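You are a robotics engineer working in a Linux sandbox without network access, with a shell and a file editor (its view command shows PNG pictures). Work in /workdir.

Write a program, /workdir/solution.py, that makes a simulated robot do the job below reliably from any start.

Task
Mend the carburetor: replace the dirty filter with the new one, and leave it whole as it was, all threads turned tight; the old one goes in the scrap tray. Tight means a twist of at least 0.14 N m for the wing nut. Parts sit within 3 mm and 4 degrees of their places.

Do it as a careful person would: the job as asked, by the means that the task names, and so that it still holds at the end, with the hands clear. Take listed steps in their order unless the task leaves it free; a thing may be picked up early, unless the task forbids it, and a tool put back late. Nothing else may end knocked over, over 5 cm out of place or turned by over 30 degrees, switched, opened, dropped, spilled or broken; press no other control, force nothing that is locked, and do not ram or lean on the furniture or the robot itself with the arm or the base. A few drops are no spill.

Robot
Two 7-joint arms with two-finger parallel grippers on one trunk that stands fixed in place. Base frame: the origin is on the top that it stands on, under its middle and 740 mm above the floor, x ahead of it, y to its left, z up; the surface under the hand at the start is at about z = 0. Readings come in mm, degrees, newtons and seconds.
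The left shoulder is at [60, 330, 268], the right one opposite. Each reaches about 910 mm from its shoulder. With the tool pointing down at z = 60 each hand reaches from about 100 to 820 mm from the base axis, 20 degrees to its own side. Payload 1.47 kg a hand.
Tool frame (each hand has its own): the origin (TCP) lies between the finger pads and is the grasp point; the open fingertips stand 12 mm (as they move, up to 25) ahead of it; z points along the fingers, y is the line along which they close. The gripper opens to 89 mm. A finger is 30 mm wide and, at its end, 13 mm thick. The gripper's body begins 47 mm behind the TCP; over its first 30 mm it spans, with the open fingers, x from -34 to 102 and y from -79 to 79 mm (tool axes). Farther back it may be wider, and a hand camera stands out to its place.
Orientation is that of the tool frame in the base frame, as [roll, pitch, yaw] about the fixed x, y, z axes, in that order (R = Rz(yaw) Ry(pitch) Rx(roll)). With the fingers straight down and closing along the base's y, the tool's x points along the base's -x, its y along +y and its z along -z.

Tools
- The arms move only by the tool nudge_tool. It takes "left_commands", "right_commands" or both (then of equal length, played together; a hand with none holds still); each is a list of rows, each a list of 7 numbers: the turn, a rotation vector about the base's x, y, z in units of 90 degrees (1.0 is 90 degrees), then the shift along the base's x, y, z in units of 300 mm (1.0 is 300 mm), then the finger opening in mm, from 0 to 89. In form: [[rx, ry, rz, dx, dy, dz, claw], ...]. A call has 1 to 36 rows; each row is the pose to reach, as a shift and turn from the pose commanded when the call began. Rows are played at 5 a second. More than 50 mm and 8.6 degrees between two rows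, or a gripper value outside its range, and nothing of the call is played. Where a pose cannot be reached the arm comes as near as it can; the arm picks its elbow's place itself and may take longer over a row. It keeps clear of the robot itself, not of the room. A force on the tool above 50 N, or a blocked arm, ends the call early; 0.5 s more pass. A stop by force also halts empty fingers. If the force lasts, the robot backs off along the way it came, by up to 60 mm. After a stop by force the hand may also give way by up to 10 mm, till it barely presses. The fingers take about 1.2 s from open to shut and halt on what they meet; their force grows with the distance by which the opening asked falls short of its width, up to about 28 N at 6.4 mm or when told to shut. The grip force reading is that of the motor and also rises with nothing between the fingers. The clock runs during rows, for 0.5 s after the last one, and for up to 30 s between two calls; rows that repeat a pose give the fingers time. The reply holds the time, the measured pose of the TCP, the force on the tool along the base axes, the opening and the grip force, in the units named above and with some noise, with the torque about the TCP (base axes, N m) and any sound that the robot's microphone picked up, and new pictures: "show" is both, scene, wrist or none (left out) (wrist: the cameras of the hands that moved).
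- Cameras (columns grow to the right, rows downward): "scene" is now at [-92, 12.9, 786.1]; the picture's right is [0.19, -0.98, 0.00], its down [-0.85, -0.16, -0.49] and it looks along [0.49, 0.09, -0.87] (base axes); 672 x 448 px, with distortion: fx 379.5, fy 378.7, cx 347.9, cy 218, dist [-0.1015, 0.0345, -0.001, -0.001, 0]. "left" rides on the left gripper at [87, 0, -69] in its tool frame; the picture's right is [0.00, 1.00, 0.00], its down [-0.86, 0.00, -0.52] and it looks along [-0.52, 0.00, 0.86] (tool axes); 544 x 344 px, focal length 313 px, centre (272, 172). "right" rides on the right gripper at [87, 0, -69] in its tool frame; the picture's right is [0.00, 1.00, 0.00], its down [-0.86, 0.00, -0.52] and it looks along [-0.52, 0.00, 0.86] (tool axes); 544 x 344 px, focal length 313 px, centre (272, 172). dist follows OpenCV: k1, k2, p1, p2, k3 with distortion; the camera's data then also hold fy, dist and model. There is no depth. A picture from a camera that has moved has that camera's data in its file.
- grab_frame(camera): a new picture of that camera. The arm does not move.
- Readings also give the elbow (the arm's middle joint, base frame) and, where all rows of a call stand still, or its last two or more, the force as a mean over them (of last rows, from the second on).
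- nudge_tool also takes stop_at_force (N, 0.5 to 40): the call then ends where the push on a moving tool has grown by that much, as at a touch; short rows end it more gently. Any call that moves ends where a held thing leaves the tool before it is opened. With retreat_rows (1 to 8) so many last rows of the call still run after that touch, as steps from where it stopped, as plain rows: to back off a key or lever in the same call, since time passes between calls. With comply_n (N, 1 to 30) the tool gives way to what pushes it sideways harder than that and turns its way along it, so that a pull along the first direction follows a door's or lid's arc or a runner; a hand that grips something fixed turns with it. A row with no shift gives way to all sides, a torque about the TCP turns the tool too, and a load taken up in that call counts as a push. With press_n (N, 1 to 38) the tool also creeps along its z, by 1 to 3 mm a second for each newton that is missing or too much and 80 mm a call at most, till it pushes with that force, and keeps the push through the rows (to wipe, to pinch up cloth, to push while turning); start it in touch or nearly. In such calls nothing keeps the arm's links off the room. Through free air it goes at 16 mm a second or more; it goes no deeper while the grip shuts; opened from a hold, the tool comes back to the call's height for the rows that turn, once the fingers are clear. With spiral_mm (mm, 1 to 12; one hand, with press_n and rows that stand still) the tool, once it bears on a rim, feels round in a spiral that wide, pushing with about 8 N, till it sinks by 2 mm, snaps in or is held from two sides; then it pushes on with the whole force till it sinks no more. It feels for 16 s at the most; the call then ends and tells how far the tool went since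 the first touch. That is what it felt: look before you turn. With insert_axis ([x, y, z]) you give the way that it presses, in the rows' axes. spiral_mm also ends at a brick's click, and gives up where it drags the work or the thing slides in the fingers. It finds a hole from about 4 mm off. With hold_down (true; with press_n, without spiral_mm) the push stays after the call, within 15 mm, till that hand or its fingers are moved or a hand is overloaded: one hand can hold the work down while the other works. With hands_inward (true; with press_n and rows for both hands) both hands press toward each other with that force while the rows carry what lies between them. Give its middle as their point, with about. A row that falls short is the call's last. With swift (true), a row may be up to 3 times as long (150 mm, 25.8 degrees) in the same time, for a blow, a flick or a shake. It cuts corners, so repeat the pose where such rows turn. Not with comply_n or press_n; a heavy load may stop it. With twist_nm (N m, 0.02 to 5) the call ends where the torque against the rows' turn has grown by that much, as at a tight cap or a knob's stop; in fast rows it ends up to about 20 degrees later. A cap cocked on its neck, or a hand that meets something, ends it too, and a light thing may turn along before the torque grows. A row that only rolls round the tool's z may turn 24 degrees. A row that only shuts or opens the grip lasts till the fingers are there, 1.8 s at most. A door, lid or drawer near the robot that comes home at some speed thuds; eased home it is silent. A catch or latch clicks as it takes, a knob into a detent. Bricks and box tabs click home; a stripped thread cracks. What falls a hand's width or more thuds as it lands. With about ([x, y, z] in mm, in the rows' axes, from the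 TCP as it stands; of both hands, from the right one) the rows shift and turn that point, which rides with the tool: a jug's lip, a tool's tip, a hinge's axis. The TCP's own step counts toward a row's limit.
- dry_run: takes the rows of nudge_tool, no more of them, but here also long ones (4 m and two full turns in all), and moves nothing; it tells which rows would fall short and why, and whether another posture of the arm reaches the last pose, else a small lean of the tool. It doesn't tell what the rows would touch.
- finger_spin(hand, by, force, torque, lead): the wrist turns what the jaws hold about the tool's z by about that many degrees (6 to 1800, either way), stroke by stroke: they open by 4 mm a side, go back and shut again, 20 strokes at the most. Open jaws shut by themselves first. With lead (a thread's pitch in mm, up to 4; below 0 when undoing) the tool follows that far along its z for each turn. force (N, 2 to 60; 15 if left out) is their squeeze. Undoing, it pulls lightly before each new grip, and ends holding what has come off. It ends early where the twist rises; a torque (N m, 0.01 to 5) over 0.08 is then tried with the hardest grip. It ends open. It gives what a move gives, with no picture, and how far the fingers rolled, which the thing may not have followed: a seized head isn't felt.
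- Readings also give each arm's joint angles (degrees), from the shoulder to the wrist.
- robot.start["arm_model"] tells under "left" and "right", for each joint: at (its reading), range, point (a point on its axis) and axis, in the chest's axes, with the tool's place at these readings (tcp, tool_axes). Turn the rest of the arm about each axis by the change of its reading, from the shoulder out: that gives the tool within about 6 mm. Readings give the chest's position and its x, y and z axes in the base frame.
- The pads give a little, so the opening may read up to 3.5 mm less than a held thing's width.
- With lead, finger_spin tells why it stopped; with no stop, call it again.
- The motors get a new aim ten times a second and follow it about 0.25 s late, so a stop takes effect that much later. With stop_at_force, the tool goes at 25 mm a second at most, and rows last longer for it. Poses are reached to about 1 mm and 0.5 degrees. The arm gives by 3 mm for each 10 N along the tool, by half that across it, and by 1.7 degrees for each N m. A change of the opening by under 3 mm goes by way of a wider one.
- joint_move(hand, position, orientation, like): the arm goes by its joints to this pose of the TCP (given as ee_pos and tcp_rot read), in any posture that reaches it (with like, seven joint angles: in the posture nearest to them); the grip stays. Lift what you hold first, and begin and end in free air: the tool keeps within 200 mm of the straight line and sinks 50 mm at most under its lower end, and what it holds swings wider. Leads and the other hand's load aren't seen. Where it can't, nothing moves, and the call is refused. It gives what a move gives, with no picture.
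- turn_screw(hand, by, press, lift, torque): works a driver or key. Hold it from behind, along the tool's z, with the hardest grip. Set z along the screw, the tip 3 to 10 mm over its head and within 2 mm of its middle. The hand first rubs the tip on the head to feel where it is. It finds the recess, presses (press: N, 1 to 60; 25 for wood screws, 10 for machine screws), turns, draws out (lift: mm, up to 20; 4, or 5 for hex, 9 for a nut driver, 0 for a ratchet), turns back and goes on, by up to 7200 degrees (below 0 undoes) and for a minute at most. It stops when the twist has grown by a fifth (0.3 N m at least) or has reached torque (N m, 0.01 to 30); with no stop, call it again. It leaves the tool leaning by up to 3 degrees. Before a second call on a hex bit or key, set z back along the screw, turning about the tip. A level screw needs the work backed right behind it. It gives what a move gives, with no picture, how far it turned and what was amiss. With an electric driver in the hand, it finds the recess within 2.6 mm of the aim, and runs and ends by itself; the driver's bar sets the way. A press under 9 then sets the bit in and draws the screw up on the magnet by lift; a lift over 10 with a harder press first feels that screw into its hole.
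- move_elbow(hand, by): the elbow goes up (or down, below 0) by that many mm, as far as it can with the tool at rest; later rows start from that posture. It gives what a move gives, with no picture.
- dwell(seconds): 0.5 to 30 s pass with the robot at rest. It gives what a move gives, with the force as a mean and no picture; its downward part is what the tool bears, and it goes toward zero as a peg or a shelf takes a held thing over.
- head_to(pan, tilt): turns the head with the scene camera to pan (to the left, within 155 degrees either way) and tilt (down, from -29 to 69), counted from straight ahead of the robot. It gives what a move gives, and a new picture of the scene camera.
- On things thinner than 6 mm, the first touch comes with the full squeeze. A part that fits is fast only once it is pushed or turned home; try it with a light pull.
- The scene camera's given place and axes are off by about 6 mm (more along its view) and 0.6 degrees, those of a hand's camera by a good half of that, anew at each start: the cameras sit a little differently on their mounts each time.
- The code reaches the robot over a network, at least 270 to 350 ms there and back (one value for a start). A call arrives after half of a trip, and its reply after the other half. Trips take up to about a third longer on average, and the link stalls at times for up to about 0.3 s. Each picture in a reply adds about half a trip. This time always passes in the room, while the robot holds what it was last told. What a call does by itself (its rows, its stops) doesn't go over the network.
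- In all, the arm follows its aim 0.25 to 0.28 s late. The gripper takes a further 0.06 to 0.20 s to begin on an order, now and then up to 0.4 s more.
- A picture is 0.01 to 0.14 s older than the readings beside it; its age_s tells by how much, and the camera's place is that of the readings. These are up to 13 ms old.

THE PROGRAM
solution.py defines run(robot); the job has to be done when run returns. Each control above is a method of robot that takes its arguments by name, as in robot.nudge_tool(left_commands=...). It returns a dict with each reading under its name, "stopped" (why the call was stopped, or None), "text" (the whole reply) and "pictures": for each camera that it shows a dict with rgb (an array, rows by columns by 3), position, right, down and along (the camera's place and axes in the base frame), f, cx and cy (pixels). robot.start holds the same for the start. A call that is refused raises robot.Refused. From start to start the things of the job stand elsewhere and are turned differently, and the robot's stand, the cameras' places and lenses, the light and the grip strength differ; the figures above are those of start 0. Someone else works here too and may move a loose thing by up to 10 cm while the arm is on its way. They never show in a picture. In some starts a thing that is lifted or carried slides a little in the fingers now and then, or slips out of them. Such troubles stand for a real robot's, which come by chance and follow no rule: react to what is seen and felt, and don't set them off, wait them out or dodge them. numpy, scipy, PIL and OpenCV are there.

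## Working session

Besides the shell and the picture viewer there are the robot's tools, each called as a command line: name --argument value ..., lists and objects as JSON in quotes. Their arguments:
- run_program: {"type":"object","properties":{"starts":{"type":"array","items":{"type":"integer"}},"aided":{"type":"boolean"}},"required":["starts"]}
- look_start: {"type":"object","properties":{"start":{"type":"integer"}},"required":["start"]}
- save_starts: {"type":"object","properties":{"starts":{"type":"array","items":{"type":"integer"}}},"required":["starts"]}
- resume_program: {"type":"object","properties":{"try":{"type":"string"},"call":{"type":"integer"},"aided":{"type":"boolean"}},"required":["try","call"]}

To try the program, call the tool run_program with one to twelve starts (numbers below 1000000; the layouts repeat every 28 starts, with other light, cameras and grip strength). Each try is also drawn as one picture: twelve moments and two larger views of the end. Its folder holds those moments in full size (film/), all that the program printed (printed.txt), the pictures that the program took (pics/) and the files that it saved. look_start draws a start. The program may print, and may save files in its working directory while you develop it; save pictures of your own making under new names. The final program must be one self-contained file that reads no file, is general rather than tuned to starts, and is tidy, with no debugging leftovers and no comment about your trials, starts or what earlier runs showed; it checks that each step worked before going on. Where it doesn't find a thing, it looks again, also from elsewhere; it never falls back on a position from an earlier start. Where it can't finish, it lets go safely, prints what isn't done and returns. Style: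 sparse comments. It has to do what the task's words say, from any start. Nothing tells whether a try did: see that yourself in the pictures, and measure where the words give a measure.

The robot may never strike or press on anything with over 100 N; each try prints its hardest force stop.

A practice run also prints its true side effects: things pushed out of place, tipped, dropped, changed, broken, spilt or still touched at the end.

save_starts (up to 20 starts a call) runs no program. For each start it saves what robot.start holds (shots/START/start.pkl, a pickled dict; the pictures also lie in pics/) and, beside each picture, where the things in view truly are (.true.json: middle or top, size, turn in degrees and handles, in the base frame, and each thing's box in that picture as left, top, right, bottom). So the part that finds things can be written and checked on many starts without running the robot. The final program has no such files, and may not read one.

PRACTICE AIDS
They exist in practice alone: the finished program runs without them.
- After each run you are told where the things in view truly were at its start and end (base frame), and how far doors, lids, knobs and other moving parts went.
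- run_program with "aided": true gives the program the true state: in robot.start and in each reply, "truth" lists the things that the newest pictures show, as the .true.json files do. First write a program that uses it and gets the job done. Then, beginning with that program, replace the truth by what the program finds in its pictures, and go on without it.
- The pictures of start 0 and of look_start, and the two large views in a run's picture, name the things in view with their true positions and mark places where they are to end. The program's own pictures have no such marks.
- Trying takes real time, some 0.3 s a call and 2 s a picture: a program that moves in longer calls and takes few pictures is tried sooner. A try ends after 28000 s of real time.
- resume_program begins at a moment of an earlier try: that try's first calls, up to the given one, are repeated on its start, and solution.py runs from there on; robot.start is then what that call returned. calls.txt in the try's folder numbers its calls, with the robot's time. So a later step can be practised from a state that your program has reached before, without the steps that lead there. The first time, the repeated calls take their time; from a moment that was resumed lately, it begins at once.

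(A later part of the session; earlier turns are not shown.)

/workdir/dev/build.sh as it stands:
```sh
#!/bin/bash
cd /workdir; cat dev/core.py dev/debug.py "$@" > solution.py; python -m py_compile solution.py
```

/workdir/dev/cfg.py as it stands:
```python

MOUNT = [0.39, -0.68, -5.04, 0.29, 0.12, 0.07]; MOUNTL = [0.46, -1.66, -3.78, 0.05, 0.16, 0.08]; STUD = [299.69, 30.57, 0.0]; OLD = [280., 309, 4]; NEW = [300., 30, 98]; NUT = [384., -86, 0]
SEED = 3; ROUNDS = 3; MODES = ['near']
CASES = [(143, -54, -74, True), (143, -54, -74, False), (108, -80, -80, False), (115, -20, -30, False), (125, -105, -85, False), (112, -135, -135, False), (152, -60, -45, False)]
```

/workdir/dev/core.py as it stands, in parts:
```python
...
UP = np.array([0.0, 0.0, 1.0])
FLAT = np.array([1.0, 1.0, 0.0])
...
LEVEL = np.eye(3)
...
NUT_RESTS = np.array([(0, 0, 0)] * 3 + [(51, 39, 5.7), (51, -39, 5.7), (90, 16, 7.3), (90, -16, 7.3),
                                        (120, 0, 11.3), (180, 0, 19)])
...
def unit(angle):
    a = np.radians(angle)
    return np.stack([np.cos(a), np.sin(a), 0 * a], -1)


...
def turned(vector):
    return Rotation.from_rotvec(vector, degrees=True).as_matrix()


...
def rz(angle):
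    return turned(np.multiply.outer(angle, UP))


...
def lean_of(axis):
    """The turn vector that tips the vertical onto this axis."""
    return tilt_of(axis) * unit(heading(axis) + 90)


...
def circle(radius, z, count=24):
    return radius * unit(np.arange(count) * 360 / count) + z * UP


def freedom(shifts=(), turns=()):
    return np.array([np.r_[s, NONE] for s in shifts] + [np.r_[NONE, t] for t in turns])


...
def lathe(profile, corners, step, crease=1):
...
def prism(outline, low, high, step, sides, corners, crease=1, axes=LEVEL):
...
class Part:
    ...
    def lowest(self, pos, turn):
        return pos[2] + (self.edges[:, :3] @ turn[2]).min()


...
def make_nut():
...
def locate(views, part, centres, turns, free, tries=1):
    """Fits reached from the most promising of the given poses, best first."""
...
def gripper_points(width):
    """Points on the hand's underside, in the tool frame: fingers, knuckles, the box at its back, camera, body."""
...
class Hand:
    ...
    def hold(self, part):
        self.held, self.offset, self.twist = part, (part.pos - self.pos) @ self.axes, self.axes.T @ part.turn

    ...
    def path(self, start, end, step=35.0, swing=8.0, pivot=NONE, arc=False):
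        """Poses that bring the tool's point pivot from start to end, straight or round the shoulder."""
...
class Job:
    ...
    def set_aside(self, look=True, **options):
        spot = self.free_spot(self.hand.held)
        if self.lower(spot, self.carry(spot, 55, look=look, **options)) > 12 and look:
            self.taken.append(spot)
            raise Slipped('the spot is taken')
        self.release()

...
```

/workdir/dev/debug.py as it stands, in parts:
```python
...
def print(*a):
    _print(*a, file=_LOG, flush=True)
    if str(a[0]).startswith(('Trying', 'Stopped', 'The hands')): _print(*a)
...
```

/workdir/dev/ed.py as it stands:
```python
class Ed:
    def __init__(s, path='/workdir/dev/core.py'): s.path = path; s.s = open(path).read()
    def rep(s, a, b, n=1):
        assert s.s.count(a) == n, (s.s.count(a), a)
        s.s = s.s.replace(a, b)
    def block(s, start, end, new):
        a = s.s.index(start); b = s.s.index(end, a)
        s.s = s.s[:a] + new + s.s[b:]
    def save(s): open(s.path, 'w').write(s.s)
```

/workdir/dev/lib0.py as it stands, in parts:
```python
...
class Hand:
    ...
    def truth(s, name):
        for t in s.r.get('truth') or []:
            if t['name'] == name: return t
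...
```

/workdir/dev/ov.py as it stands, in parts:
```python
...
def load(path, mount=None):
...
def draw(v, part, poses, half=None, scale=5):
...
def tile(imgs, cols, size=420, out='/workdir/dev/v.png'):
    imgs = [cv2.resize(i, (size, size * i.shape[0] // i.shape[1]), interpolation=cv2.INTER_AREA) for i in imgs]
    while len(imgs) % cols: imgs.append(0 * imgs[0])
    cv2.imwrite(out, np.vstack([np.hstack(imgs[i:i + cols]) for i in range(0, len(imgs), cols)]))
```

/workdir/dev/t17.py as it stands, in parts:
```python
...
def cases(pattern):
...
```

```bash
cd /workdir; grep -v 'pic \|pred' runs/043_start100/log.txt | cut -c1-190 | head -120
```

```text
  . r nudge 3  [399.9, -144.4, 260.9] a-255 l0 w 80.3 F [-0.5  0.5 -0.9] Mz 0.0 j3 6 j7 102 el 25 t 408.5
  search wing nut [383.8 -85.    0. ] t0 e0.75 c1.00 s1.00 sc0.18 | [383.8 -85.    0. ] t0 e0.75 c1.00 s1.00 sc0.18 | [389.3 -84.9   5.7] t51 e0.57 c0.94 s1.00 sc0.12 1.2s
settle True wing nut [383.7 -85.    0. ] yaw -94 tilt 0.0 e0.75 c1.00 s1.00 TRUE [384.0, -86.0, 10.0] yaw -94.0 tilt 0 err [-0.3  1.  -0.5]
find  wing nut [383.7 -85.    0. ] yaw -94 tilt 0.0 e0.75 c1.00 s1.00 TRUE [384.0, -86.0, 10.0] yaw -94.0 tilt 0 err [-0.3  1.  -0.5]
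  . r nudge 13  [414.0, -86.1, 260.6] a-184 l20 w 56.4 F [-0.4  0.4  0.5] Mz 0.0 j3 4 j7 31 el 128 t 413.6
  . r nudge 7  [413.8, -86.7, 80.9] a-184 l20 w 56.4 F [-0.4  0.4  0.5] Mz 0.02 j3 5 j7 27 el 180 t 415.9
track 0.9 wing nut [384.5 -85.4   0. ] yaw -95 tilt 0.0 e0.85 c0.92 s1.00 TRUE [384.0, -86.0, 10.0] yaw -94.0 tilt 0 err [ 0.5  0.6 -0.5]
  . r nudge 2  [409.5, -87.1, 67.1] a-185 l20 w 56.4 F [ 0.4  0.2 -0.9] Mz 0.01 j3 5 j7 27 el 186 t 417.8
  . r nudge 10 {'stop_at_force': 6} [395.4, -86.6, 28.6] a-185 l20 w 56.4 F [ 0.4 -0.2 -0.2] Mz -0.03 j3 3 j7 26 el 193 t 420.6
  . r nudge 2  [395.4, -86.3, 28.8] a-185 l20 w 37.5 F [0.  0.1 0.1] Mz 0.02 j3 3 j7 26 el 193 t 422.6
  . r nudge 4  [400.1, -85.8, 43.1] a-185 l20 w 37.5 F [ 0.8  0.5 -0.5] Mz 0.0 j3 3 j7 26 el 191 t 424.2
  . r nudge 8  [400.8, -86.9, 259.4] a-185 l20 w 37.5 F [0.2 0.  0. ] Mz 0.02 j3 3 j7 32 el 112 t 427.1
  . r nudge 22  [359.0, -225.4, 260.4] a-296 l60 w 37.5 F [-0.3  0.9  0.2] Mz 0.0 j3 0 j7 156 el 146 t 432.4
  . r nudge 8  [358.8, -225.9, 35.0] a-296 l60 w 37.5 F [-1.   0.4 -0.4] Mz -0.01 j3 0 j7 166 el 229 t 434.8
  . r nudge 2  [358.7, -225.9, 35.1] a-296 l60 w 59.6 F [-0.  -0.   0.1] Mz 0.01 j3 0 j7 166 el 229 t 436.4
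  . r nudge 3  [381.7, -179.2, 64.4] a-296 l60 w 59.6 F [-0.8  0.2 -0.7] Mz 0.0 j3 0 j7 165 el 230 t 437.8
  . r nudge 7  [381.5, -178.6, 260.6] a-296 l60 w 59.6 F [0.5 0.  0.6] Mz 0.0 j3 0 j7 156 el 175 t 440.0
  . r nudge 14  [362.7, -308.2, 260.0] a-255 l0 w 80.4 F [ 0.1 -0.4  0.8] Mz -0.01 j3 -20 j7 92 el -50 t 443.9
  search wing nut [ 354.  -235.4   11.3] t120 e0.79 c1.00 s1.00 sc0.21 | [ 354.  -235.4   11.3] t120 e0.79 c1.00 s1.00 sc0.21 | [ 353.  -236.8    5.7] t51 e0.69 c1.00 s1.00 sc0.17 1.1s
settle False wing nut None yaw 154 tilt 79.8 e0.82 c1.00 s1.00 TRUE [358.0, -228.0, 6.0] yaw 156.0 tilt 120 err [-358.  228.   -6.]
  . r nudge 13  [407.3, -220.7, 260.1] a-165 l0 w 80.4 F [-1.3  0.   1. ] Mz 0.0 j3 -34 j7 17 el 34 t 449.1
  search wing nut [ 354.  -234.9   11.3] t120 e0.81 c1.00 s1.00 sc0.22 | [ 353.9 -234.9   11.3] t120 e0.81 c1.00 s1.00 sc0.22 | [ 354.  -234.9   11.3] t120 e0.81 c1.00 s1.00 sc0.22 2.1s
settle True wing nut [ 353.8 -235.     9.9] yaw 156 tilt 116.0 e0.83 c1.00 s1.00 TRUE [358.0, -228.0, 6.0] yaw 156.0 tilt 120 err [-0.8  0.9 -0.2]
find  wing nut [ 353.8 -235.     9.9] yaw 156 tilt 116.0 e0.83 c1.00 s1.00 TRUE [358.0, -228.0, 6.0] yaw 156.0 tilt 120 err [-0.8  0.9 -0.2]
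  . r nudge 18  [355.2, -230.2, 260.3] a-293 l0 w 55.6 F [ 1.   0.3 -0.1] Mz -0.01 j3 -8 j7 137 el -41 t 456.4
  . r nudge 7  [355.6, -230.3, 80.3] a-293 l0 w 55.6 F [0.5 0.1 0.3] Mz 0.0 j3 -10 j7 136 el 42 t 458.6
track 0.6 wing nut [ 353.8 -235.5    9.9] yaw 157 tilt 116.0 e0.83 c0.99 s1.00 TRUE [358.0, -228.0, 6.0] yaw 156.0 tilt 120 err [-1.   0.4 -0.2]
  . r nudge 2  [355.4, -231.1, 66.2] a-292 l0 w 55.6 F [ 0.5 -0.7  0. ] Mz 0.0 j3 -11 j7 134 el 58 t 460.5
  . r nudge 10 {'stop_at_force': 6} [355.2, -231.4, 25.7] a-292 l0 w 55.6 F [0.2 0.  0.3] Mz -0.04 j3 -11 j7 132 el 97 t 463.4
  . r nudge 2  [355.2, -231.5, 25.9] a-292 l0 w 37.6 F [0.1 0.2 0.2] Mz 0.0 j3 -11 j7 132 el 97 t 465.2
  . r nudge 4  [355.6, -231.5, 40.7] a-292 l0 w 37.6 F [ 0.9  0.  -0.7] Mz 0.02 j3 -11 j7 133 el 79 t 466.8
  . r nudge 8  [355.7, -230.7, 259.5] a-292 l0 w 37.6 F [ 0.4  0.9 -0.2] Mz 0.02 j3 -9 j7 135 el -36 t 469.3
  . r nudge 10  [437.1, -253.9, 260.5] a-289 l64 w 37.6 F [ 0.4 -0.3 -0.2] Mz 0.02 j3 3 j7 146 el 182 t 472.1
  . r nudge 7  [437.6, -255.1, 58.7] a-289 l64 w 37.6 F [ 0.1 -0.4 -0.2] Mz 0.02 j3 1 j7 159 el 252 t 474.4
  . r nudge 36 {'stop_at_force': 2} [437.0, -254.2, 24.1] a-289 l64 w 37.6 F [1.1 0.4 1.1] Mz -0.01 j3 1 j7 161 el 261 t 480.5
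     >> stopped in row 26 (right hand): the force on the tool changed by as much as was asked; the commanded pose now lies on the row's line, as far along as the tool got
#### SET 64.17594304086687 {'name': 'wing nut', 'centre': [432.0, -269.0, 12.0], 'size': [38.0, 14.0, 19.0], 'yaw': 159.0, 'tilt': 179, 'foot_top_z': [3.0, 22.0]}
  . r nudge 2  [437.0, -254.2, 24.1] a-289 l64 w 59.7 F [-0.   0.1 -0.2] Mz 0.02 j3 1 j7 161 el 261 t 482.1
  . r nudge 3  [454.0, -203.8, 49.9] a-289 l64 w 59.7 F [-0.3 -0.1 -0.5] Mz 0.02 j3 2 j7 159 el 263 t 483.5
  . r nudge 7  [454.4, -201.9, 260.9] a-289 l64 w 59.7 F [-0.3 -0.2  0. ] Mz -0.01 j3 0 j7 145 el 206 t 485.7
  . r nudge 10  [416.2, -328.1, 260.3] a-285 l0 w 79.6 F [-0.1 -0.8  0. ] Mz -0.01 j3 -17 j7 113 el -8 t 488.7
  search wing nut [ 431.2 -258.6    5.7] t51 e0.63 c0.96 s1.00 sc0.16 | [ 431.2 -258.6    5.7] t51 e0.63 c0.96 s1.00 sc0.16 | [ 433.1 -266.1   19. ] t180 e0.68 c0.90 s1.00 sc0.15 1.2s
settle False wing nut None yaw 160 tilt 179.7 e0.72 c0.99 s1.00 TRUE [433.0, -269.0, 10.0] yaw 159.0 tilt 180 err [-433.  269.  -10.]
  . r nudge 13  [487.6, -273.4, 259.6] a-195 l0 w 79.6 F [-0.4 -0.5 -0.3] Mz 0.0 j3 -25 j7 26 el 70 t 494.0
  search wing nut [ 432.5 -267.8   19. ] t180 e0.70 c0.89 s1.00 sc0.15 | [ 432.5 -267.8   19. ] t180 e0.70 c0.89 s1.00 sc0.15 | [ 431.5 -258.7    5.7] t51 e0.50 c0.78 s1.00 sc0.11 2.1s
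settle True wing nut [ 432.2 -269.3   21.9] yaw -22 tilt 170.3 e0.70 c0.97 s1.00 TRUE [433.0, -269.0, 10.0] yaw 159.0 tilt 180 err [-0.1  1.1  2.6]
find  wing nut [ 432.2 -269.3   21.9] yaw -22 tilt 170.3 e0.70 c0.97 s1.00 TRUE [433.0, -269.0, 10.0] yaw 159.0 tilt 180 err [-0.1  1.1  2.6]
#### UPSIDE DOWN {'name': 'wing nut', 'centre': [433.0, -269.0, 10.0], 'size': [38.0, 14.0, 19.0], 'yaw': 159.0, 'tilt': 180, 'foot_top_z': [0.0, 19.0]}
  . r nudge 2  [490.7, -285.0, 259.7] a-195 l0 w 79.6 F [ 0.8  0.  -0.5] Mz 0.03 j3 -26 j7 25 el 70 t 498.1
  search wing nut [ 431.9 -267.3   19. ] t180 e0.73 c0.97 s1.00 sc0.16 | [ 431.9 -267.4   19. ] t180 e0.73 c0.97 s1.00 sc0.16 | [ 431.9 -267.3   19. ] t180 e0.73 c0.97 s1.00 sc0.16 1.1s
settle False wing nut None yaw -22 tilt 170.3 e0.75 c0.97 s1.00 TRUE [433.0, -269.0, 10.0] yaw 159.0 tilt 180 err [-433.  269.  -10.]
  . r nudge 13  [418.3, -318.1, 260.0] a-285 l0 w 79.6 F [-0.3 -0.4 -0.1] Mz 0.0 j3 -15 j7 113 el -4 t 503.3
  search wing nut [ 432.6 -267.5   19. ] t180 e0.71 c0.90 s1.00 sc0.16 | [ 432.6 -267.5   19. ] t180 e0.71 c0.90 s1.00 sc0.16 | [ 432.6 -267.5   19. ] t180 e0.72 c0.90 s1.00 sc0.16 2.1s
settle True wing nut [ 432.4 -268.9   21.7] yaw 157 tilt 171.4 e0.73 c0.97 s1.00 TRUE [433.0, -269.0, 10.0] yaw 159.0 tilt 180 err [0.1 1.3 2.3]
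find  wing nut [ 432.4 -268.9   21.7] yaw 157 tilt 171.4 e0.73 c0.97 s1.00 TRUE [433.0, -269.0, 10.0] yaw 159.0 tilt 180 err [0.1 1.3 2.3]
  . r nudge 23  [436.4, -259.4, 260.1] a-113 l0 w 55.5 F [-0.9 -0.2  0.6] Mz 0.0 j3 -38 j7 -44 el 41 t 511.6
  . r nudge 7  [436.6, -260.6, 84.4] a-113 l0 w 55.5 F [-0.2  0.1 -0.1] Mz -0.02 j3 -48 j7 -54 el 105 t 513.8
track 1.6 wing nut [ 432.5 -267.3   21.7] yaw 160 tilt 171.4 e0.75 c1.00 s1.00 TRUE [433.0, -269.0, 10.0] yaw 159.0 tilt 180 err [0.2 2.9 2.3]
  . r nudge 2  [435.7, -258.7, 68.7] a-110 l0 w 55.5 F [-0.5  0.3 -0.1] Mz 0.02 j3 -48 j7 -60 el 113 t 515.7
  . r nudge 10 {'stop_at_force': 6} [435.9, -257.8, 28.1] a-110 l0 w 55.5 F [-1.3  0.5 -0.9] Mz 0.0 j3 -42 j7 -71 el 143 t 518.5
  . r nudge 2  [435.7, -257.9, 27.9] a-110 l0 w 37.6 F [-0.1 -0.   0.2] Mz 0.02 j3 -42 j7 -71 el 143 t 520.3
  . r nudge 4  [436.2, -257.6, 43.0] a-110 l0 w 37.6 F [0.8 0.2 0.3] Mz 0.01 j3 -44 j7 -67 el 131 t 521.9
free_spot [ 410. -350.    0.] wing nut [ 432.6 -266.9   17.5] yaw -5 tilt 40.0 e0.75 c1.00 s1.00 TRUE [432.0, -269.0, 24.0] yaw 159.0 tilt 180 err [2.9 7.8 0.8]
Trying again: no room to set the wing nut down.
  . r nudge 8  [436.3, -257.9, 259.7] a-110 l0 w 37.6 F [0.2 0.6 0. ] Mz -0.02 j3 -40 j7 -45 el 42 t 525.2
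free_spot [480. -60.   0.] wing nut [ 432.5 -267.2  234.2] yaw -5 tilt 40.1 e0.75 c1.00 s1.00 TRUE [432.0, -269.0, 242.0] yaw 159.0 tilt 180 err [ 2.9  7.5 -0.5]
free_spot [ 380. -480.    0.] wing nut [ 432.5 -267.2  234.2] yaw -5 tilt 40.1 e0.75 c1.00 s1.00 TRUE [432.0, -269.0, 241.0] yaw 159.0 tilt 180 err [2.9 7.5 0.5]
free_spot [ 485. -265.    0.] wing nut [ 432.5 -267.2  234.2] yaw -5 tilt 40.1 e0.75 c1.00 s1.00 TRUE [432.0, -269.0, 241.0] yaw 159.0 tilt 180 err [2.9 7.5 0.5]
free_spot [ 480. -165.    0.] wing nut [ 432.5 -267.2  234.2] yaw -5 tilt 40.1 e0.75 c1.00 s1.00 TRUE [432.0, -269.0, 241.0] yaw 159.0 tilt 180 err [2.9 7.5 0.5]
recover RAISED Stuck('the hand cannot get clear')
Stopped the hand cannot get clear
```

```bash
cd /workdir; ls runs/043_start100/*.pkl | tr '\n' ' '; python - <<'P'
import sys; sys.path.insert(0,'/workdir/dev')
from ov import *
import glob
nut = make_nut(); imgs = []
for f in sorted(glob.glob('/workdir/runs/043_start100/*_right.pkl')):
    v = load(f); t = v.truth.get('wing nut')
    if not t or t['tilt'] < 170 or t['centre'][2] > 12: continue
    turn = rz(t['yaw']) @ turned([180, 0, 0]); pos = np.array(t['centre']) * FLAT + 19 * UP
    fit = locate([v], nut, pos, turn, freedom(2 * LEVEL[:2], [4 * UP]))[0]
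    imgs.append(draw(v, nut, [(fit.pos, fit.turn)], scale=8)); 
    img = draw(v, nut, [(fit.pos + 1000 * 0, fit.turn)], scale=8)
    print(f, fit.pos, fit.edges, fit.score)
tile(imgs[:6], 3)
P
```

```text
runs/043_start100/000_scene.pkl runs/043_start100/001_right.pkl runs/043_start100/002_right.pkl runs/043_start100/003_right.pkl runs/043_start100/004_right.pkl runs/043_start100/005_right.pkl runs/043_start100/006_right.pkl runs/043_start100/007_right.pkl runs/043_start100/008_right.pkl runs/043_start100/009_right.pkl runs/043_start100/010_right.pkl runs/043_start100/011_scene.pkl runs/043_start100/012_scene.pkl runs/043_start100/013_scene.pkl runs/043_start100/014_scene.pkl runs/043_start100/015_scene.pkl /workdir/runs/043_start100/006_right.pkl [ 433.1 -266.1   19. ] 0.68196696 0.14870145916938782
/workdir/runs/043_start100/007_right.pkl [ 430.9 -267.4   19. ] 0.7088005 0.15977129340171814
/workdir/runs/043_start100/008_right.pkl [ 431.9 -267.3   19. ] 0.73462826 0.157163605093956
/workdir/runs/043_start100/009_right.pkl [ 433.2 -266.4   19. ] 0.7046194 0.1555185317993164
/workdir/runs/043_start100/010_right.pkl [ 432.5 -267.9   19. ] 0.80206084 0.21756413578987122
```

View /workdir/dev/v.png

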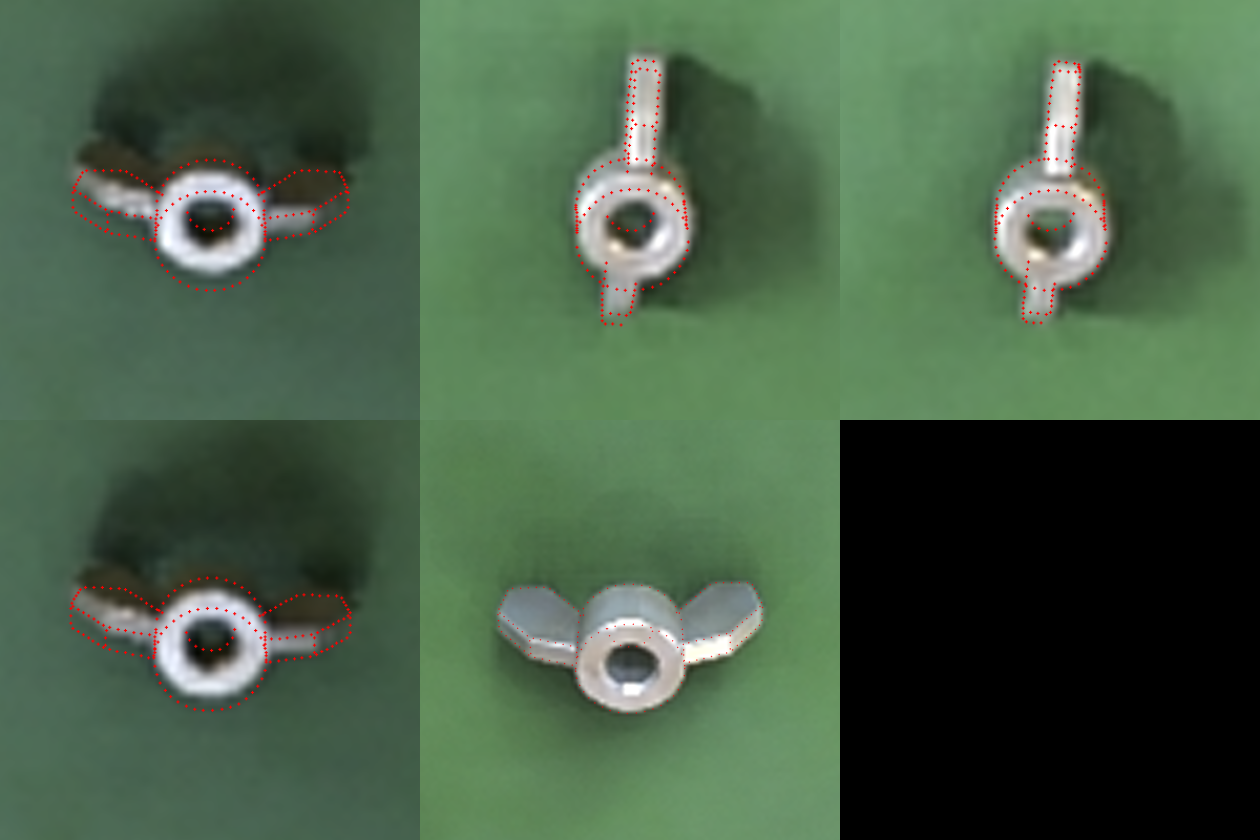

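```bash
cd /workdir; cat > dev/e2.py <<'E'
import sys; sys.path.insert(0, '/workdir/dev')
from ed import Ed
e = Ed()
e.rep("""    edges = [lathe([(3.2, 0), (7.3, 0), (7.3, 10), (3.2, 10)], (1, 2, 3), 1.2),
""", """    hub = [(0, 0), (3.2, 0), (7.3, 0), (7.3, 10), (3.2, 10), (0, 10)]
    edges = [lathe(hub, (1, 2, 3, 4), 1.2),
""")
e.rep("""    edges = [lathe(hub, (1, 2, 3, 4), 1.2),
             prism(circle(7.3, 0, 20)[:, :2], 0, 10, 1.2, (), range(20), 0)]
""", """    edges = [lathe(hub, (1, 2, 3, 4), 1.2), prism(circle(7.3, 0, 20)[:, :2], 0, 10, 1.2, (), range(20), 0)]
""")
e.rep("""        nut.pos = nut.pos * FLAT + nut.lowest(nut.pos, nut.turn) * UP
        nut.turn = turned(angle * unit(along + 90))
        self.hand.hold(nut)
""", """        hand, up = self.hand, turned(angle * unit(along + 90))[:, 2]
        points = np.vstack([hand.pos + gripper_points(hand.width) @ hand.axes.T,
                            nut.pos + nut.edges[:, :3] @ nut.turn.T])
        nut.pos, nut.turn = nut.pos + ((points - nut.pos) @ up).min() * up, turned(lean_of(up))
        hand.hold(nut)
""")
e.save()
E
python dev/e2.py; grep -n -A22 'def tidy_nut' dev/core.py
cat > dev/t26.py <<'E'
"""settle accuracy for nuts, old vs new model"""
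import sys; sys.path.insert(0, '/workdir/dev')
from t17 import *
import core_v4
new = make_nut(); old = make_nut(); old.edges = core_v4.make_nut().edges
res = {}
for d, stud, f in itertools.chain(*(cases(p) for p in sys.argv[1:])):
    v = load(f); t = v.truth.get('wing nut')
    if v.d['cam'] == 'scene' or not t or t['centre'][2] > 12: continue
    true = np.array(t['centre']); ax = v.axes[2] * 0.86 + v.axes[1] * 0.08
    if np.abs(true - (v.eye - ax * v.eye[2] / ax[2]))[:2].max() > 150: continue
    out = []
    for nut in (old, new):
        rests = np.unique(NUT_RESTS, axis=0); best = []
        for tilt, roll, lift in rests:
            turns = rz(np.arange(0, 360, 10)) @ turned(tilt * LEVEL[0]) @ rz(roll)
            fit = locate([v], nut, true * FLAT + lift * UP - 9.5 * turns[:, :, 2] * FLAT, turns, freedom(3 * LEVEL[:2], [10 * UP]), 1)[0]
            best.append((abs(tilt - t['tilt']) < 12, fit.score, fit.edges))
        right = max([b for b in best if b[0]], default=(0, np.nan, np.nan)); wrong = max(b for b in best if not b[0])
        out += [right[1] - wrong[1], right[2]]
    k = round(t['tilt'] / 30) * 30
    if len(res.setdefault(k, [])) < 25: res[k].append(out)
for k, r in sorted(res.items()):
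    r = np.array(r); print(k, len(r), 'mean', np.round(np.nanmean(r, 0), 3).tolist(), 'min', np.round(np.nanmin(r, 0), 3).tolist())
E
time OMP_NUM_THREADS=1 timeout 570 python dev/t26.py '/workdir/runs/043_*' '/workdir/runs/041_start1[34][37]' '/workdir/runs/03[4-8]_*' '/workdir/runs/040_start12*'
```

```text
1013:    def tidy_nut(self):
1014-        """Move a nut that leans or lies in a tight spot. Tip a lying one by its wing tips toward its base."""
1015-        nut = self.nut
1016-        along, tilt = heading(nut.turn[:, 2 if nut.tilt < 150 else 1]), nut.tilt
1017-        tips = nut.pos + 14 * nut.turn[:, 2]
1018-        grips = [self.low_grip(tips + 8 * unit(along), along + 180, 0, 36, 0), self.low_grip(tips, along, 0, 36, 400)]
1019-        if tilt > 70 and self.best_grip(nut, self.hands, grips):
1020-            self.pick(nut, [self.right], grips)
1021-            camera_on_top = self.hand.axes[:, 0] @ unit(along) > 0
1022-            angle = 62 if camera_on_top and tilt < 105 else np.clip(tilt - 90, 0, 40)
1023-        else:
1024-            outline = nut.edges[:, :3] @ nut.turn.T
1025-            self.pick(nut, [self.right], [
1026-                self.low_grip(nut.pos + 7 * nut.turn[:, 2], yaw, lean, 14.5, 30 * np.ptp(outline @ unit(yaw + 90)))
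1027-                for yaw in heading(nut.turn[:, 1]) + np.arange(0, 360, 15) for lean in (0, -20, -30, 25, 45)])
1028-            angle = tilt * (tilt <= 70)
1029-        # A stand-in pose: setting it down level tips the nut back by that angle.
1030-        hand, up = self.hand, turned(angle * unit(along + 90))[:, 2]
1031-        points = np.vstack([hand.pos + gripper_points(hand.width) @ hand.axes.T,
1032-                            nut.pos + nut.edges[:, :3] @ nut.turn.T])
1033-        nut.pos, nut.turn = nut.pos + ((points - nut.pos) @ up).min() * up, turned(lean_of(up))
1034-        hand.hold(nut)
1035-        self.set_aside(look=False, rolls=np.r_[-125:-69:5, 70:126:5] if angle > 55 else range(-165, 166, 5))
0 25 mean [0.054, 0.735, 0.054, 0.738] min [0.042, 0.685, 0.039, 0.709]
90 6 mean [0.046, 0.822, 0.045, 0.827] min [0.018, 0.727, 0.019, 0.769]
120 8 mean [0.035, 0.797, 0.044, 0.814] min [0.008, 0.665, 0.019, 0.696]
180 25 mean [0.02, 0.707, 0.04, 0.773] min [-0.009, 0.668, 0.018, 0.716]
real	1m3.931s
user	1m2.518s
sys	0m0.497s
```

```bash
cd /workdir; cat > dev/e2.py <<'E'
import sys; sys.path.insert(0, '/workdir/dev')
from ed import Ed
e = Ed()
e.block("        # A stand-in pose: setting", "        self.set_aside(look=False, rolls", """        # A stand-in pose at the lowest point of nut and fingers: setting it down level tips the nut back.
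        hand, tipped = self.hand, turned(angle * unit(along + 90))
        points = np.vstack([hand.pos - nut.pos + gripper_points(hand.width) @ hand.axes.T,
                            nut.edges[:, :3] @ nut.turn.T])
        nut.pos, nut.turn = nut.pos + (points @ tipped[:, 2]).min() * tipped[:, 2], tipped
        hand.hold(nut)
""")
e.save()
E
python dev/e2.py; bash dev/build.sh dev/cfg.py dev/x_flip.py
```

```text
(no output)
```

resume_program --try "033_start100" --call 199 --aided true

```text
start 100: the program ran to its end; ended at 1083 s after 308 calls; force stops 2, the hardest at 50 N; side effects: none; picture: runs/044_start100/film.png
truly, at the start (base frame, mm): new filter middle [368.0, -196.0, 25.0], turned -109.0 degrees; air cleaner top middle [300.0, 30.0, 159.0], turned 90.0 degrees; wing nut middle [300.0, 30.0, 184.0], turned 90.0 degrees; dirty filter middle [300.0, 30.0, 123.0], turned 90.0 degrees; air scrap top [280.0, 310.0, 4.0], turned 90.0 degrees
truly, at the end (base frame, mm): new filter middle [300.0, 30.0, 123.0], turned -106.0 degrees; air cleaner top middle [300.0, 31.0, 159.0], turned 94.0 degrees; wing nut middle [411.0, -185.0, 10.0], turned 22.0 degrees; dirty filter middle [280.0, 310.0, 29.0], turned -2.0 degrees; air scrap top [280.0, 310.0, 4.0], turned 90.0 degrees
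Trying again stopped in row 7 (right hand): the force on the tool passed its limit at 50 N (the readings are from after the stop); the commanded pose is now the measured one
Trying again stopped in row 7 (right hand): the force on the tool passed its limit at 50 N (the readings are from after the stop); the commanded pose is now the measured one
Trying again the hand met something above the wing nut
Stopped the wing nut is out of reach
```

```bash
cd /workdir; grep '^find\|^####\|^lower\|Trying\|Stopped\|RAISED' runs/044_start100/log.txt | cut -c1-170
```

```text
find  wing nut [383.7 -85.    0. ] yaw -94 tilt 0.0 e0.76 c1.00 s1.00 TRUE [384.0, -86.0, 10.0] yaw -94.0 tilt 0 err [-0.3  1.  -0.5]
find  wing nut [ 352.4 -237.3   10.6] yaw 154 tilt 119.5 e0.82 c1.00 s1.00 TRUE [356.0, -231.0, 6.0] yaw 154.0 tilt 120 err [-0.1  1.2 -0.1]
#### SET 60.52172821659186 {'name': 'wing nut', 'centre': [432.0, -268.0, 12.0], 'size': [38.0, 14.0, 19.0], 'yaw': 160.0, 'tilt': 179, 'foot_top_z': [2.0, 22.0]}
find  wing nut [ 432.6 -267.    19.6] yaw -20 tilt 176.0 e0.78 c0.93 s1.00 TRUE [432.0, -267.0, 10.0] yaw 160.0 tilt 180 err [0.5 0.6 0.1]
#### UPSIDE DOWN {'name': 'wing nut', 'centre': [432.0, -267.0, 10.0], 'size': [38.0, 14.0, 19.0], 'yaw': 160.0, 'tilt': 180, 'foot_top_z': [0.0, 19.0]}
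find  wing nut [ 432.5 -266.7   19.3] yaw 160 tilt 175.5 e0.79 c0.94 s1.00 TRUE [432.0, -267.0, 10.0] yaw 160.0 tilt 180 err [ 0.4  1.1 -0.2]
lower 0.2 wing nut [ 411.1 -350.     0.2] yaw 8 tilt 0.1 e0.80 c1.00 s1.00 TRUE [412.0, -344.0, 11.0] yaw 168.0 tilt 140 err [-0.9 -6.  -1.3]
find  wing nut [ 408.9 -352.2   11.3] yaw 168 tilt 124.0 e0.84 c1.00 s1.00 TRUE [411.0, -345.0, 6.0] yaw 167.0 tilt 120 err [-0.4  0.5 -0. ]
lower 0.3 wing nut [ 394.7 -430.2    0.3] yaw 2 tilt 0.3 e0.82 c0.99 s1.00 TRUE [397.0, -421.0, 12.0] yaw 171.0 tilt 83 err [-2.2 -9.2 -2.2]
find  wing nut [ 396.6 -420.    10.3] yaw 171 tilt 116.2 e0.79 c1.00 s1.00 TRUE [398.0, -412.0, 6.0] yaw 171.0 tilt 120 err [-0.2  0.4  0.1]
lower 0.2 wing nut [ 409.8 -350.6    0.3] yaw -0 tilt 0.3 e0.85 c1.00 s1.00 TRUE [411.0, -341.0, 9.0] yaw 172.0 tilt 92 err [-1.2 -9.6  0.8]
find  wing nut [ 410.5 -344.5   10.9] yaw 172 tilt 116.5 e0.78 c1.00 s1.00 TRUE [412.0, -336.0, 6.0] yaw 172.0 tilt 120 err [-0.3 -0.   0.7]
lower 0.7 wing nut [ 405.8 -385.     0.7] yaw -1 tilt 0.1 e0.93 c1.00 s1.00 TRUE [407.0, -377.0, 7.0] yaw 172.0 tilt 93 err [-1.2 -8.1  3.2]
find  wing nut [ 405.1 -385.6    7.2] yaw 172 tilt 94.2 e0.84 c1.00 s1.00 TRUE [407.0, -377.0, 7.0] yaw 172.0 tilt 90 err [-0.6  0.8 -0.5]
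lower -0.3 wing nut [ 394.8 -430.1   -0.3] yaw 2 tilt 0.2 e0.84 c1.00 s1.00 TRUE [396.0, -426.0, 12.0] yaw 174.0 tilt 28 err [-1.1 -4.1 -2.8]
find  wing nut [ 394.9 -431.     0. ] yaw 173 tilt 0.0 e0.81 c1.00 s1.00 TRUE [395.0, -432.0, 10.0] yaw 174.0 tilt 0 err [-0.1  1.  -0.5]
#### RIGHTED {'name': 'wing nut', 'centre': [395.0, -432.0, 10.0], 'size': [38.0, 14.0, 19.0], 'yaw': 174.0, 'tilt': 0, 'foot_top_z': [0.0, 19.0]}
find  wing nut [ 394.9 -431.     0. ] yaw 173 tilt 0.0 e0.81 c1.00 s1.00 TRUE [395.0, -432.0, 10.0] yaw 174.0 tilt 0 err [-0.1  1.  -0.5]
find  wing nut [ 433.3 -266.6   11. ] yaw -10 tilt 121.7 e0.78 c1.00 s1.00 TRUE [432.0, -276.0, 6.0] yaw 170.0 tilt 120 err [-0.2  1.4  0. ]
#### SET -13.347018571846597 {'name': 'wing nut', 'centre': [455.0, -212.0, 13.0], 'size': [38.0, 14.0, 19.0], 'yaw': 151.0, 'tilt': 177, 'foot_top_z': [3.0, 23.0]}
find  wing nut [ 455.  -212.7   19.4] yaw 149 tilt 174.8 e0.78 c0.94 s1.00 TRUE [455.0, -213.0, 10.0] yaw 150.0 tilt 180 err [ 0.2  1.2 -0. ]
#### UPSIDE DOWN {'name': 'wing nut', 'centre': [455.0, -213.0, 10.0], 'size': [38.0, 14.0, 19.0], 'yaw': 150.0, 'tilt': 180, 'foot_top_z': [0.0, 19.0]}
find  wing nut [ 455.2 -211.2   19.5] yaw -30 tilt 175.6 e0.80 c0.99 s1.00 TRUE [455.0, -213.0, 10.0] yaw 150.0 tilt 180 err [-0.3  1.3  0. ]
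lower 0.3 wing nut [ 410.  -349.8    0.3] yaw 1 tilt 0.3 e0.83 c0.56 s1.00 TRUE [406.0, -356.0, 10.0] yaw 152.0 tilt 140 err [ 4.   6.2 -0.2]
find  wing nut [ 410.6 -347.3   12.7] yaw -29 tilt 129.9 e0.82 c1.00 s1.00 TRUE [407.0, -355.0, 6.0] yaw 151.0 tilt 120 err [-0.1  1.4  0.6]
lower 1.1 wing nut [ 395.2 -430.3    1. ] yaw 2 tilt 0.3 e0.86 c1.00 s1.00 TRUE [391.0, -439.0, 9.0] yaw 154.0 tilt 80 err [4.2 8.7 1.5]
find  wing nut [ 391.9 -436.1   12. ] yaw -27 tilt 126.9 e0.79 c1.00 s1.00 TRUE [388.0, -444.0, 6.0] yaw 154.0 tilt 120 err [0.4 1.1 0.3]
lower 0.2 wing nut [ 410.1 -350.7    0.2] yaw 2 tilt 0.4 e0.87 c1.00 s1.00 TRUE [406.0, -360.0, 8.0] yaw 156.0 tilt 84 err [4.1 9.3 1.7]
find  wing nut [ 409.8 -351.     6.1] yaw -24 tilt 83.4 e0.85 c1.00 s1.00 TRUE [406.0, -360.0, 7.0] yaw 156.0 tilt 90 err [-0.   0.4  0.2]
lower -0.1 wing nut [ 389.8 -425.6   -0.1] yaw -18 tilt 0.4 e0.83 c0.96 s1.00 TRUE [388.0, -428.0, 12.0] yaw 137.0 tilt 28 err [ 1.8  2.5 -2.6]
find  wing nut [ 391.9 -423.7   -0. ] yaw 138 tilt 0.0 e0.77 c0.93 s1.00 TRUE [392.0, -424.0, 10.0] yaw 137.0 tilt 0 err [-0.1  0.3 -0.5]
#### RIGHTED {'name': 'wing nut', 'centre': [392.0, -424.0, 10.0], 'size': [38.0, 14.0, 19.0], 'yaw': 137.0, 'tilt': 0, 'foot_top_z': [0.0, 19.0]}
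find  wing nut [ 391.6 -423.8    0. ] yaw -43 tilt 0.0 e0.76 c0.89 s1.00 TRUE [392.0, -424.0, 10.0] yaw 137.0 tilt 0 err [-0.4  0.2 -0.5]
find  wing nut [ 385.4 -280.3    0. ] yaw -16 tilt 0.0 e0.74 c0.90 s1.00 TRUE [386.0, -281.0, 10.0] yaw -17.0 tilt 0 err [-0.6  0.7 -0.5]
find  wing nut [ 410.1 -183.4    0. ] yaw 20 tilt 0.0 e0.78 c0.98 s1.00 TRUE [411.0, -185.0, 10.0] yaw 22.0 tilt 0 err [-0.9  1.6 -0.5]
Trying again stopped in row 7 (right hand): the force on the tool passed its limit at 50 N (the readings are from after the stop); the commanded pose is now the measured 
find  wing nut [ 410.2 -183.7    0. ] yaw 20 tilt 0.0 e0.76 c0.98 s1.00 TRUE [411.0, -185.0, 10.0] yaw 22.0 tilt 0 err [-0.8  1.3 -0.5]
Trying again stopped in row 7 (right hand): the force on the tool passed its limit at 50 N (the readings are from after the stop); the commanded pose is now the measured 
find  wing nut [ 410.5 -183.6   -0. ] yaw 20 tilt 0.0 e0.79 c0.99 s1.00 TRUE [411.0, -185.0, 10.0] yaw 22.0 tilt 0 err [-0.5  1.4 -0.5]
Trying again the hand met something above the wing nut
find  wing nut [ 410.  -183.4    0. ] yaw -160 tilt 0.0 e0.77 c0.99 s1.00 TRUE [411.0, -185.0, 10.0] yaw 22.0 tilt 0 err [-1.   1.6 -0.5]
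Stopped the wing nut is out of reach
```

```bash
cd /workdir; grep -n -B12 -A32 'passed its limit' runs/044_start100/log.txt | cut -c1-200 | head -90; ls runs/044_start100/film
```

```text
474-   pred 32 el 118 vs 121 dq [-1 -4  1  0 -3  3  2]
475-  . r nudge 2  [419.5, -207.4, 37.2] a-71 l60 w 59.5 F [ 0.4 -0.1 -0.1] Mz 0.0 j3 -105 j7 -83 el 121 t 1043.9
476-  . r nudge 3  [436.6, -257.6, 67.6] a-71 l60 w 59.5 F [0.1 0.2 0.1] Mz -0.01 j3 -100 j7 -86 el 112 t 1045.3
477-  . r nudge 7  [436.1, -256.1, 260.4] a-71 l60 w 59.5 F [ 1.   0.3 -0.3] Mz 0.02 j3 -77 j7 -73 el 123 t 1047.5
478-  . r nudge 9  [394.6, -122.6, 259.6] a-75 l0 w 79.7 F [ 0.1 -0.7  0.6] Mz 0.02 j3 -61 j7 -41 el 164 t 1050.2
479-   pred 0 el 161 vs 164 dq [ 0  1  0  0  1  0 -1]
480-  pic 57 right
481-  search wing nut [ 410.2 -183.4    0. ] t0 e0.78 c0.98 s1.00 sc0.19 | [ 410.1 -183.4    0. ] t0 e0.79 c0.98 s1.00 sc0.19 | [ 407.7 -177.9   11.3] t120 e0.57 c0.99 s1.00 sc0.12 1.1s
482-settle True wing nut [ 410.1 -183.4    0. ] yaw 20 tilt 0.0 e0.78 c0.98 s1.00 TRUE [411.0, -185.0, 10.0] yaw 22.0 tilt 0 err [-0.9  1.6 -0.5]
483-find  wing nut [ 410.1 -183.4    0. ] yaw 20 tilt 0.0 e0.78 c0.98 s1.00 TRUE [411.0, -185.0, 10.0] yaw 22.0 tilt 0 err [-0.9  1.6 -0.5]
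484-  . r nudge 5  [400.6, -156.2, 260.3] a-70 l20 w 55.4 F [-0.2  0.4  0.3] Mz 0.01 j3 -60 j7 -45 el 154 t 1053.7
485-  . r nudge 7  [401.4, -155.8, 109.5] a-70 l20 w 55.4 F [-0.6 -0.2  0.2] Mz 0.01 j3 -87 j7 -39 el 173 t 1055.8
486:     >> stopped in row 7 (right hand): the force on the tool passed its limit at 50 N (the readings are from after the stop); the commanded pose is now the measured one
487:Trying again stopped in row 7 (right hand): the force on the tool passed its limit at 50 N (the readings are from after the stop); the commanded pose is now the measured one
488-  . r nudge 6  [400.7, -156.0, 260.4] a-70 l20 w 55.4 F [-0.1  0.5  0.3] Mz 0.02 j3 -60 j7 -46 el 149 t 1057.8
489-recover  
490-  . r nudge 5  [394.6, -124.1, 260.2] a-75 l0 w 79.6 F [ 0.4  0.1 -0.2] Mz -0.05 j3 -61 j7 -42 el 160 t 1059.8
491-  pic 58 right
492-  search wing nut [ 410.2 -183.8    0. ] t0 e0.76 c0.98 s1.00 sc0.18 | [ 410.2 -183.7   -0. ] t0 e0.76 c0.98 s1.00 sc0.18 | [ 407.9 -178.    11.3] t120 e0.58 c1.00 s1.00 sc0.13 1.3s
493-settle True wing nut [ 410.2 -183.7    0. ] yaw 20 tilt 0.0 e0.76 c0.98 s1.00 TRUE [411.0, -185.0, 10.0] yaw 22.0 tilt 0 err [-0.8  1.3 -0.5]
494-find  wing nut [ 410.2 -183.7    0. ] yaw 20 tilt 0.0 e0.76 c0.98 s1.00 TRUE [411.0, -185.0, 10.0] yaw 22.0 tilt 0 err [-0.8  1.3 -0.5]
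495-  . r nudge 5  [399.8, -156.0, 260.9] a-71 l20 w 55.7 F [-0.1  0.3  0.8] Mz 0.0 j3 -59 j7 -44 el 147 t 1063.3
496-  . r nudge 7  [401.7, -156.0, 109.7] a-70 l20 w 55.7 F [ 0.5  0.6 -0.3] Mz 0.0 j3 -88 j7 -39 el 170 t 1065.4
497:     >> stopped in row 7 (right hand): the force on the tool passed its limit at 50 N (the readings are from after the stop); the commanded pose is now the measured one
498:Trying again stopped in row 7 (right hand): the force on the tool passed its limit at 50 N (the readings are from after the stop); the commanded pose is now the measured one
499-  . r nudge 6  [401.1, -156.0, 260.6] a-70 l21 w 55.7 F [-0.3 -0.3  0.2] Mz -0.02 j3 -59 j7 -45 el 146 t 1067.4
500-recover  
501-  . r nudge 5  [394.5, -124.5, 260.2] a-75 l0 w 79.8 F [ 0.3 -0.5  0.1] Mz 0.0 j3 -60 j7 -43 el 156 t 1069.4
502-  pic 59 right
503-  search wing nut [ 410.5 -183.6   -0. ] t0 e0.79 c0.99 s1.00 sc0.18 | [ 410.5 -183.5    0. ] t0 e0.79 c0.99 s1.00 sc0.18 | [ 408.3 -177.8   11.3] t120 e0.59 c1.00 s1.00 sc0.13 1.3s
504-settle True wing nut [ 410.5 -183.6   -0. ] yaw 20 tilt 0.0 e0.79 c0.99 s1.00 TRUE [411.0, -185.0, 10.0] yaw 22.0 tilt 0 err [-0.5  1.4 -0.5]
505-find  wing nut [ 410.5 -183.6   -0. ] yaw 20 tilt 0.0 e0.79 c0.99 s1.00 TRUE [411.0, -185.0, 10.0] yaw 22.0 tilt 0 err [-0.5  1.4 -0.5]
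506-  . r nudge 5  [401.0, -155.5, 260.2] a-71 l20 w 55.5 F [-1.   0.3  0.1] Mz 0.02 j3 -59 j7 -45 el 144 t 1072.9
507-  . r nudge 7  [401.1, -156.2, 81.3] a-71 l20 w 55.5 F [-0.1  0.2  0.2] Mz -0.02 j3 -97 j7 -37 el 175 t 1075.1
508-   pred 0 el 168 vs 175 dq [ 2  3 -2  0  2 -2 -2]
509-  pic 60 right
510-track 0.9 wing nut [ 410.  -182.8   -0. ] yaw 21 tilt 0.0 e0.85 c0.92 s1.00 TRUE [411.0, -185.0, 10.0] yaw 22.0 tilt 0 err [-1.   2.2 -0.5]
511-  . r nudge 2  [400.6, -160.0, 67.5] a-69 l20 w 55.5 F [-0.6  0.5  0.4] Mz 0.01 j3 -101 j7 -36 el 182 t 1077.0
512-  . r nudge 10 {'stop_at_force': 6} [402.3, -163.1, 60.2] a-69 l20 w 55.5 F [ 0.2 -2.5 -1. ] Mz 0.06 j3 -103 j7 -36 el 188 t 1078.6
513-     >> stopped in row 4 (right hand): the force on the tool changed by as much as was asked; the commanded pose now lies on the row's line, as far along as the tool got
514-Trying again the hand met something above the wing nut
515-  . r nudge 7  [400.6, -163.5, 261.1] a-69 l20 w 55.5 F [ 0.   0.  -0.2] Mz 0.0 j3 -56 j7 -47 el 135 t 1080.8
516-recover  
517-  . r nudge 5  [394.0, -123.6, 260.5] a-75 l0 w 79.6 F [ 1.1  0.3 -0.4] Mz -0.02 j3 -60 j7 -44 el 149 t 1082.8
518-  pic 61 right
519-  search wing nut [ 410.  -183.4    0. ] t0 e0.77 c0.99 s1.00 sc0.18 | [ 410.  -183.4    0. ] t0 e0.77 c0.99 s1.00 sc0.18 | [ 407.9 -177.7   11.3] t120 e0.59 c0.99 s1.00 sc0.13 1.2s
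520-settle True wing nut [ 410.  -183.4    0. ] yaw -160 tilt 0.0 e0.77 c0.99 s1.00 TRUE [411.0, -185.0, 10.0] yaw 22.0 tilt 0 err [-1.   1.6 -0.5]
521-find  wing nut [ 410.  -183.4    0. ] yaw -160 tilt 0.0 e0.77 c0.99 s1.00 TRUE [411.0, -185.0, 10.0] yaw 22.0 tilt 0 err [-1.   1.6 -0.5]
522-Stopped the wing nut is out of reach
00_404s.png
01_432s.png
02_481s.png
03_558s.png
04_601s.png
05_645s.png
06_688s.png
07_733s.png
08_815s.png
09_910s.png
10_1005s.png
11_1083s.png
```

View /workdir/runs/044_start100/film/11_1083s.png

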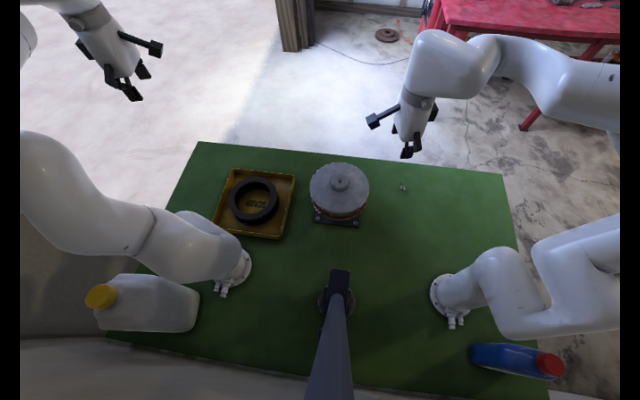

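```bash
cd /workdir; grep -o ' j3 -\?[0-9]*' runs/044_start100/log.txt | awk '{printf "%s ", $2}'; echo; for b in 039 040 041; do for d in runs/${b}_*; do echo -n "$(grep '^  \. r' $d/log.txt | grep -o ' j3 -\?[0-9]*' | awk 'NR>3{print $2}' | sort -n | sed -n '1p;$p' | tr '\n' ' ')/ $(grep '^  \. l' $d/log.txt | grep -o ' j3 -\?[0-9]*' | awk '{print $2}' | sort -n | sed -n '1p;$p' | tr '\n' ' ') | "; done; echo; done
```

```text
6 4 5 5 3 3 2 2 0 0 0 0 -1 -21 -34 -9 -10 -10 -10 -10 -10 -8 4 2 2 2 2 1 -16 -24 -25 -15 -37 -47 -47 -44 -44 -46 -39 -63 -94 -107 -108 -108 -100 -64 -39 -44 -6 -6 -6 -6 -6 -6 -6 -36 -42 -39 -38 -38 -42 -39 -20 -28 -13 -16 -16 -15 -15 -16 -14 -24 -30 -29 -28 -28 -32 -25 -13 -20 -30 -39 -39 -37 -38 -39 -30 -51 -82 -104 -106 -106 -90 -52 -28 -23 -32 -43 -44 -43 -42 -44 -33 -86 -111 -118 -119 -119 -117 -91 -32 -23 -28 -29 -30 -30 -30 -23 -68 -118 -118 -115 -72 -18 -16 1 -3 -3 -5 -5 -4 -3 -17 -19 -16 -16 -20 -14 -10 -20 -20 -16 -8 -7 -7 -7 -7 -7 -10 -7 -7 -8 -8 -8 -6 -5 -23 -40 -21 -27 -28 -27 -27 -28 -21 -12 -14 -14 -14 -14 -12 -10 -32 -50 -29 -39 -40 -39 -39 -40 -31 -7 -8 -8 -8 -8 -6 -5 -22 -40 -23 -29 -30 -29 -29 -30 -24 -13 -12 -12 -12 -12 -11 -13 -33 -33 -45 -51 -51 -52 -52 -53 -45 -16 -18 -18 -16 -18 -36 -59 -88 -93 -101 -101 -98 -58 -75 -106 -105 -100 -77 -61 -60 -87 -60 -61 -59 -88 -59 -60 -59 -97 -101 -103 -56 -60 
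-47 30 / -48 18  | -48 35 / -47 17  | -48 16 / -48 16  | -59 34 / -47 18  | -47 42 / -47 21  | -46 34 / -48 21  | -47 25 / -47 17  | -48 9 / -49 21  | -47 30 / -47 19  | -48 19 / -48 16  | -48 35 / -47 17  | -47 30 / -48 26  | 
-46 35 / -48 17  | -47 35 / -47 17  | -47 34 / -47 18  | -47 34 / -46 22  | -47 34 / -47 17  | -47 34 / -47 17  | -47 31 / -48 18  | -47 34 / -47 18  | -47 35 / -48 16  | -47 34 / -47 20  | -48 39 / -47 17  | -47 36 / -46 21  | 
-47 35 / -48 17  | -99 35 / -48 17  | -46 35 / -48 17  | -47 31 / -47 18  | -47 31 / -48 19  | -55 33 / -47 17  | -47 17 / -50 15  | -55 33 / -48 17  | -47 35 / -48 20  | -47 35 / -47 17  | -47 25 / -48 24  | -47 16 / -50 16  | 
```

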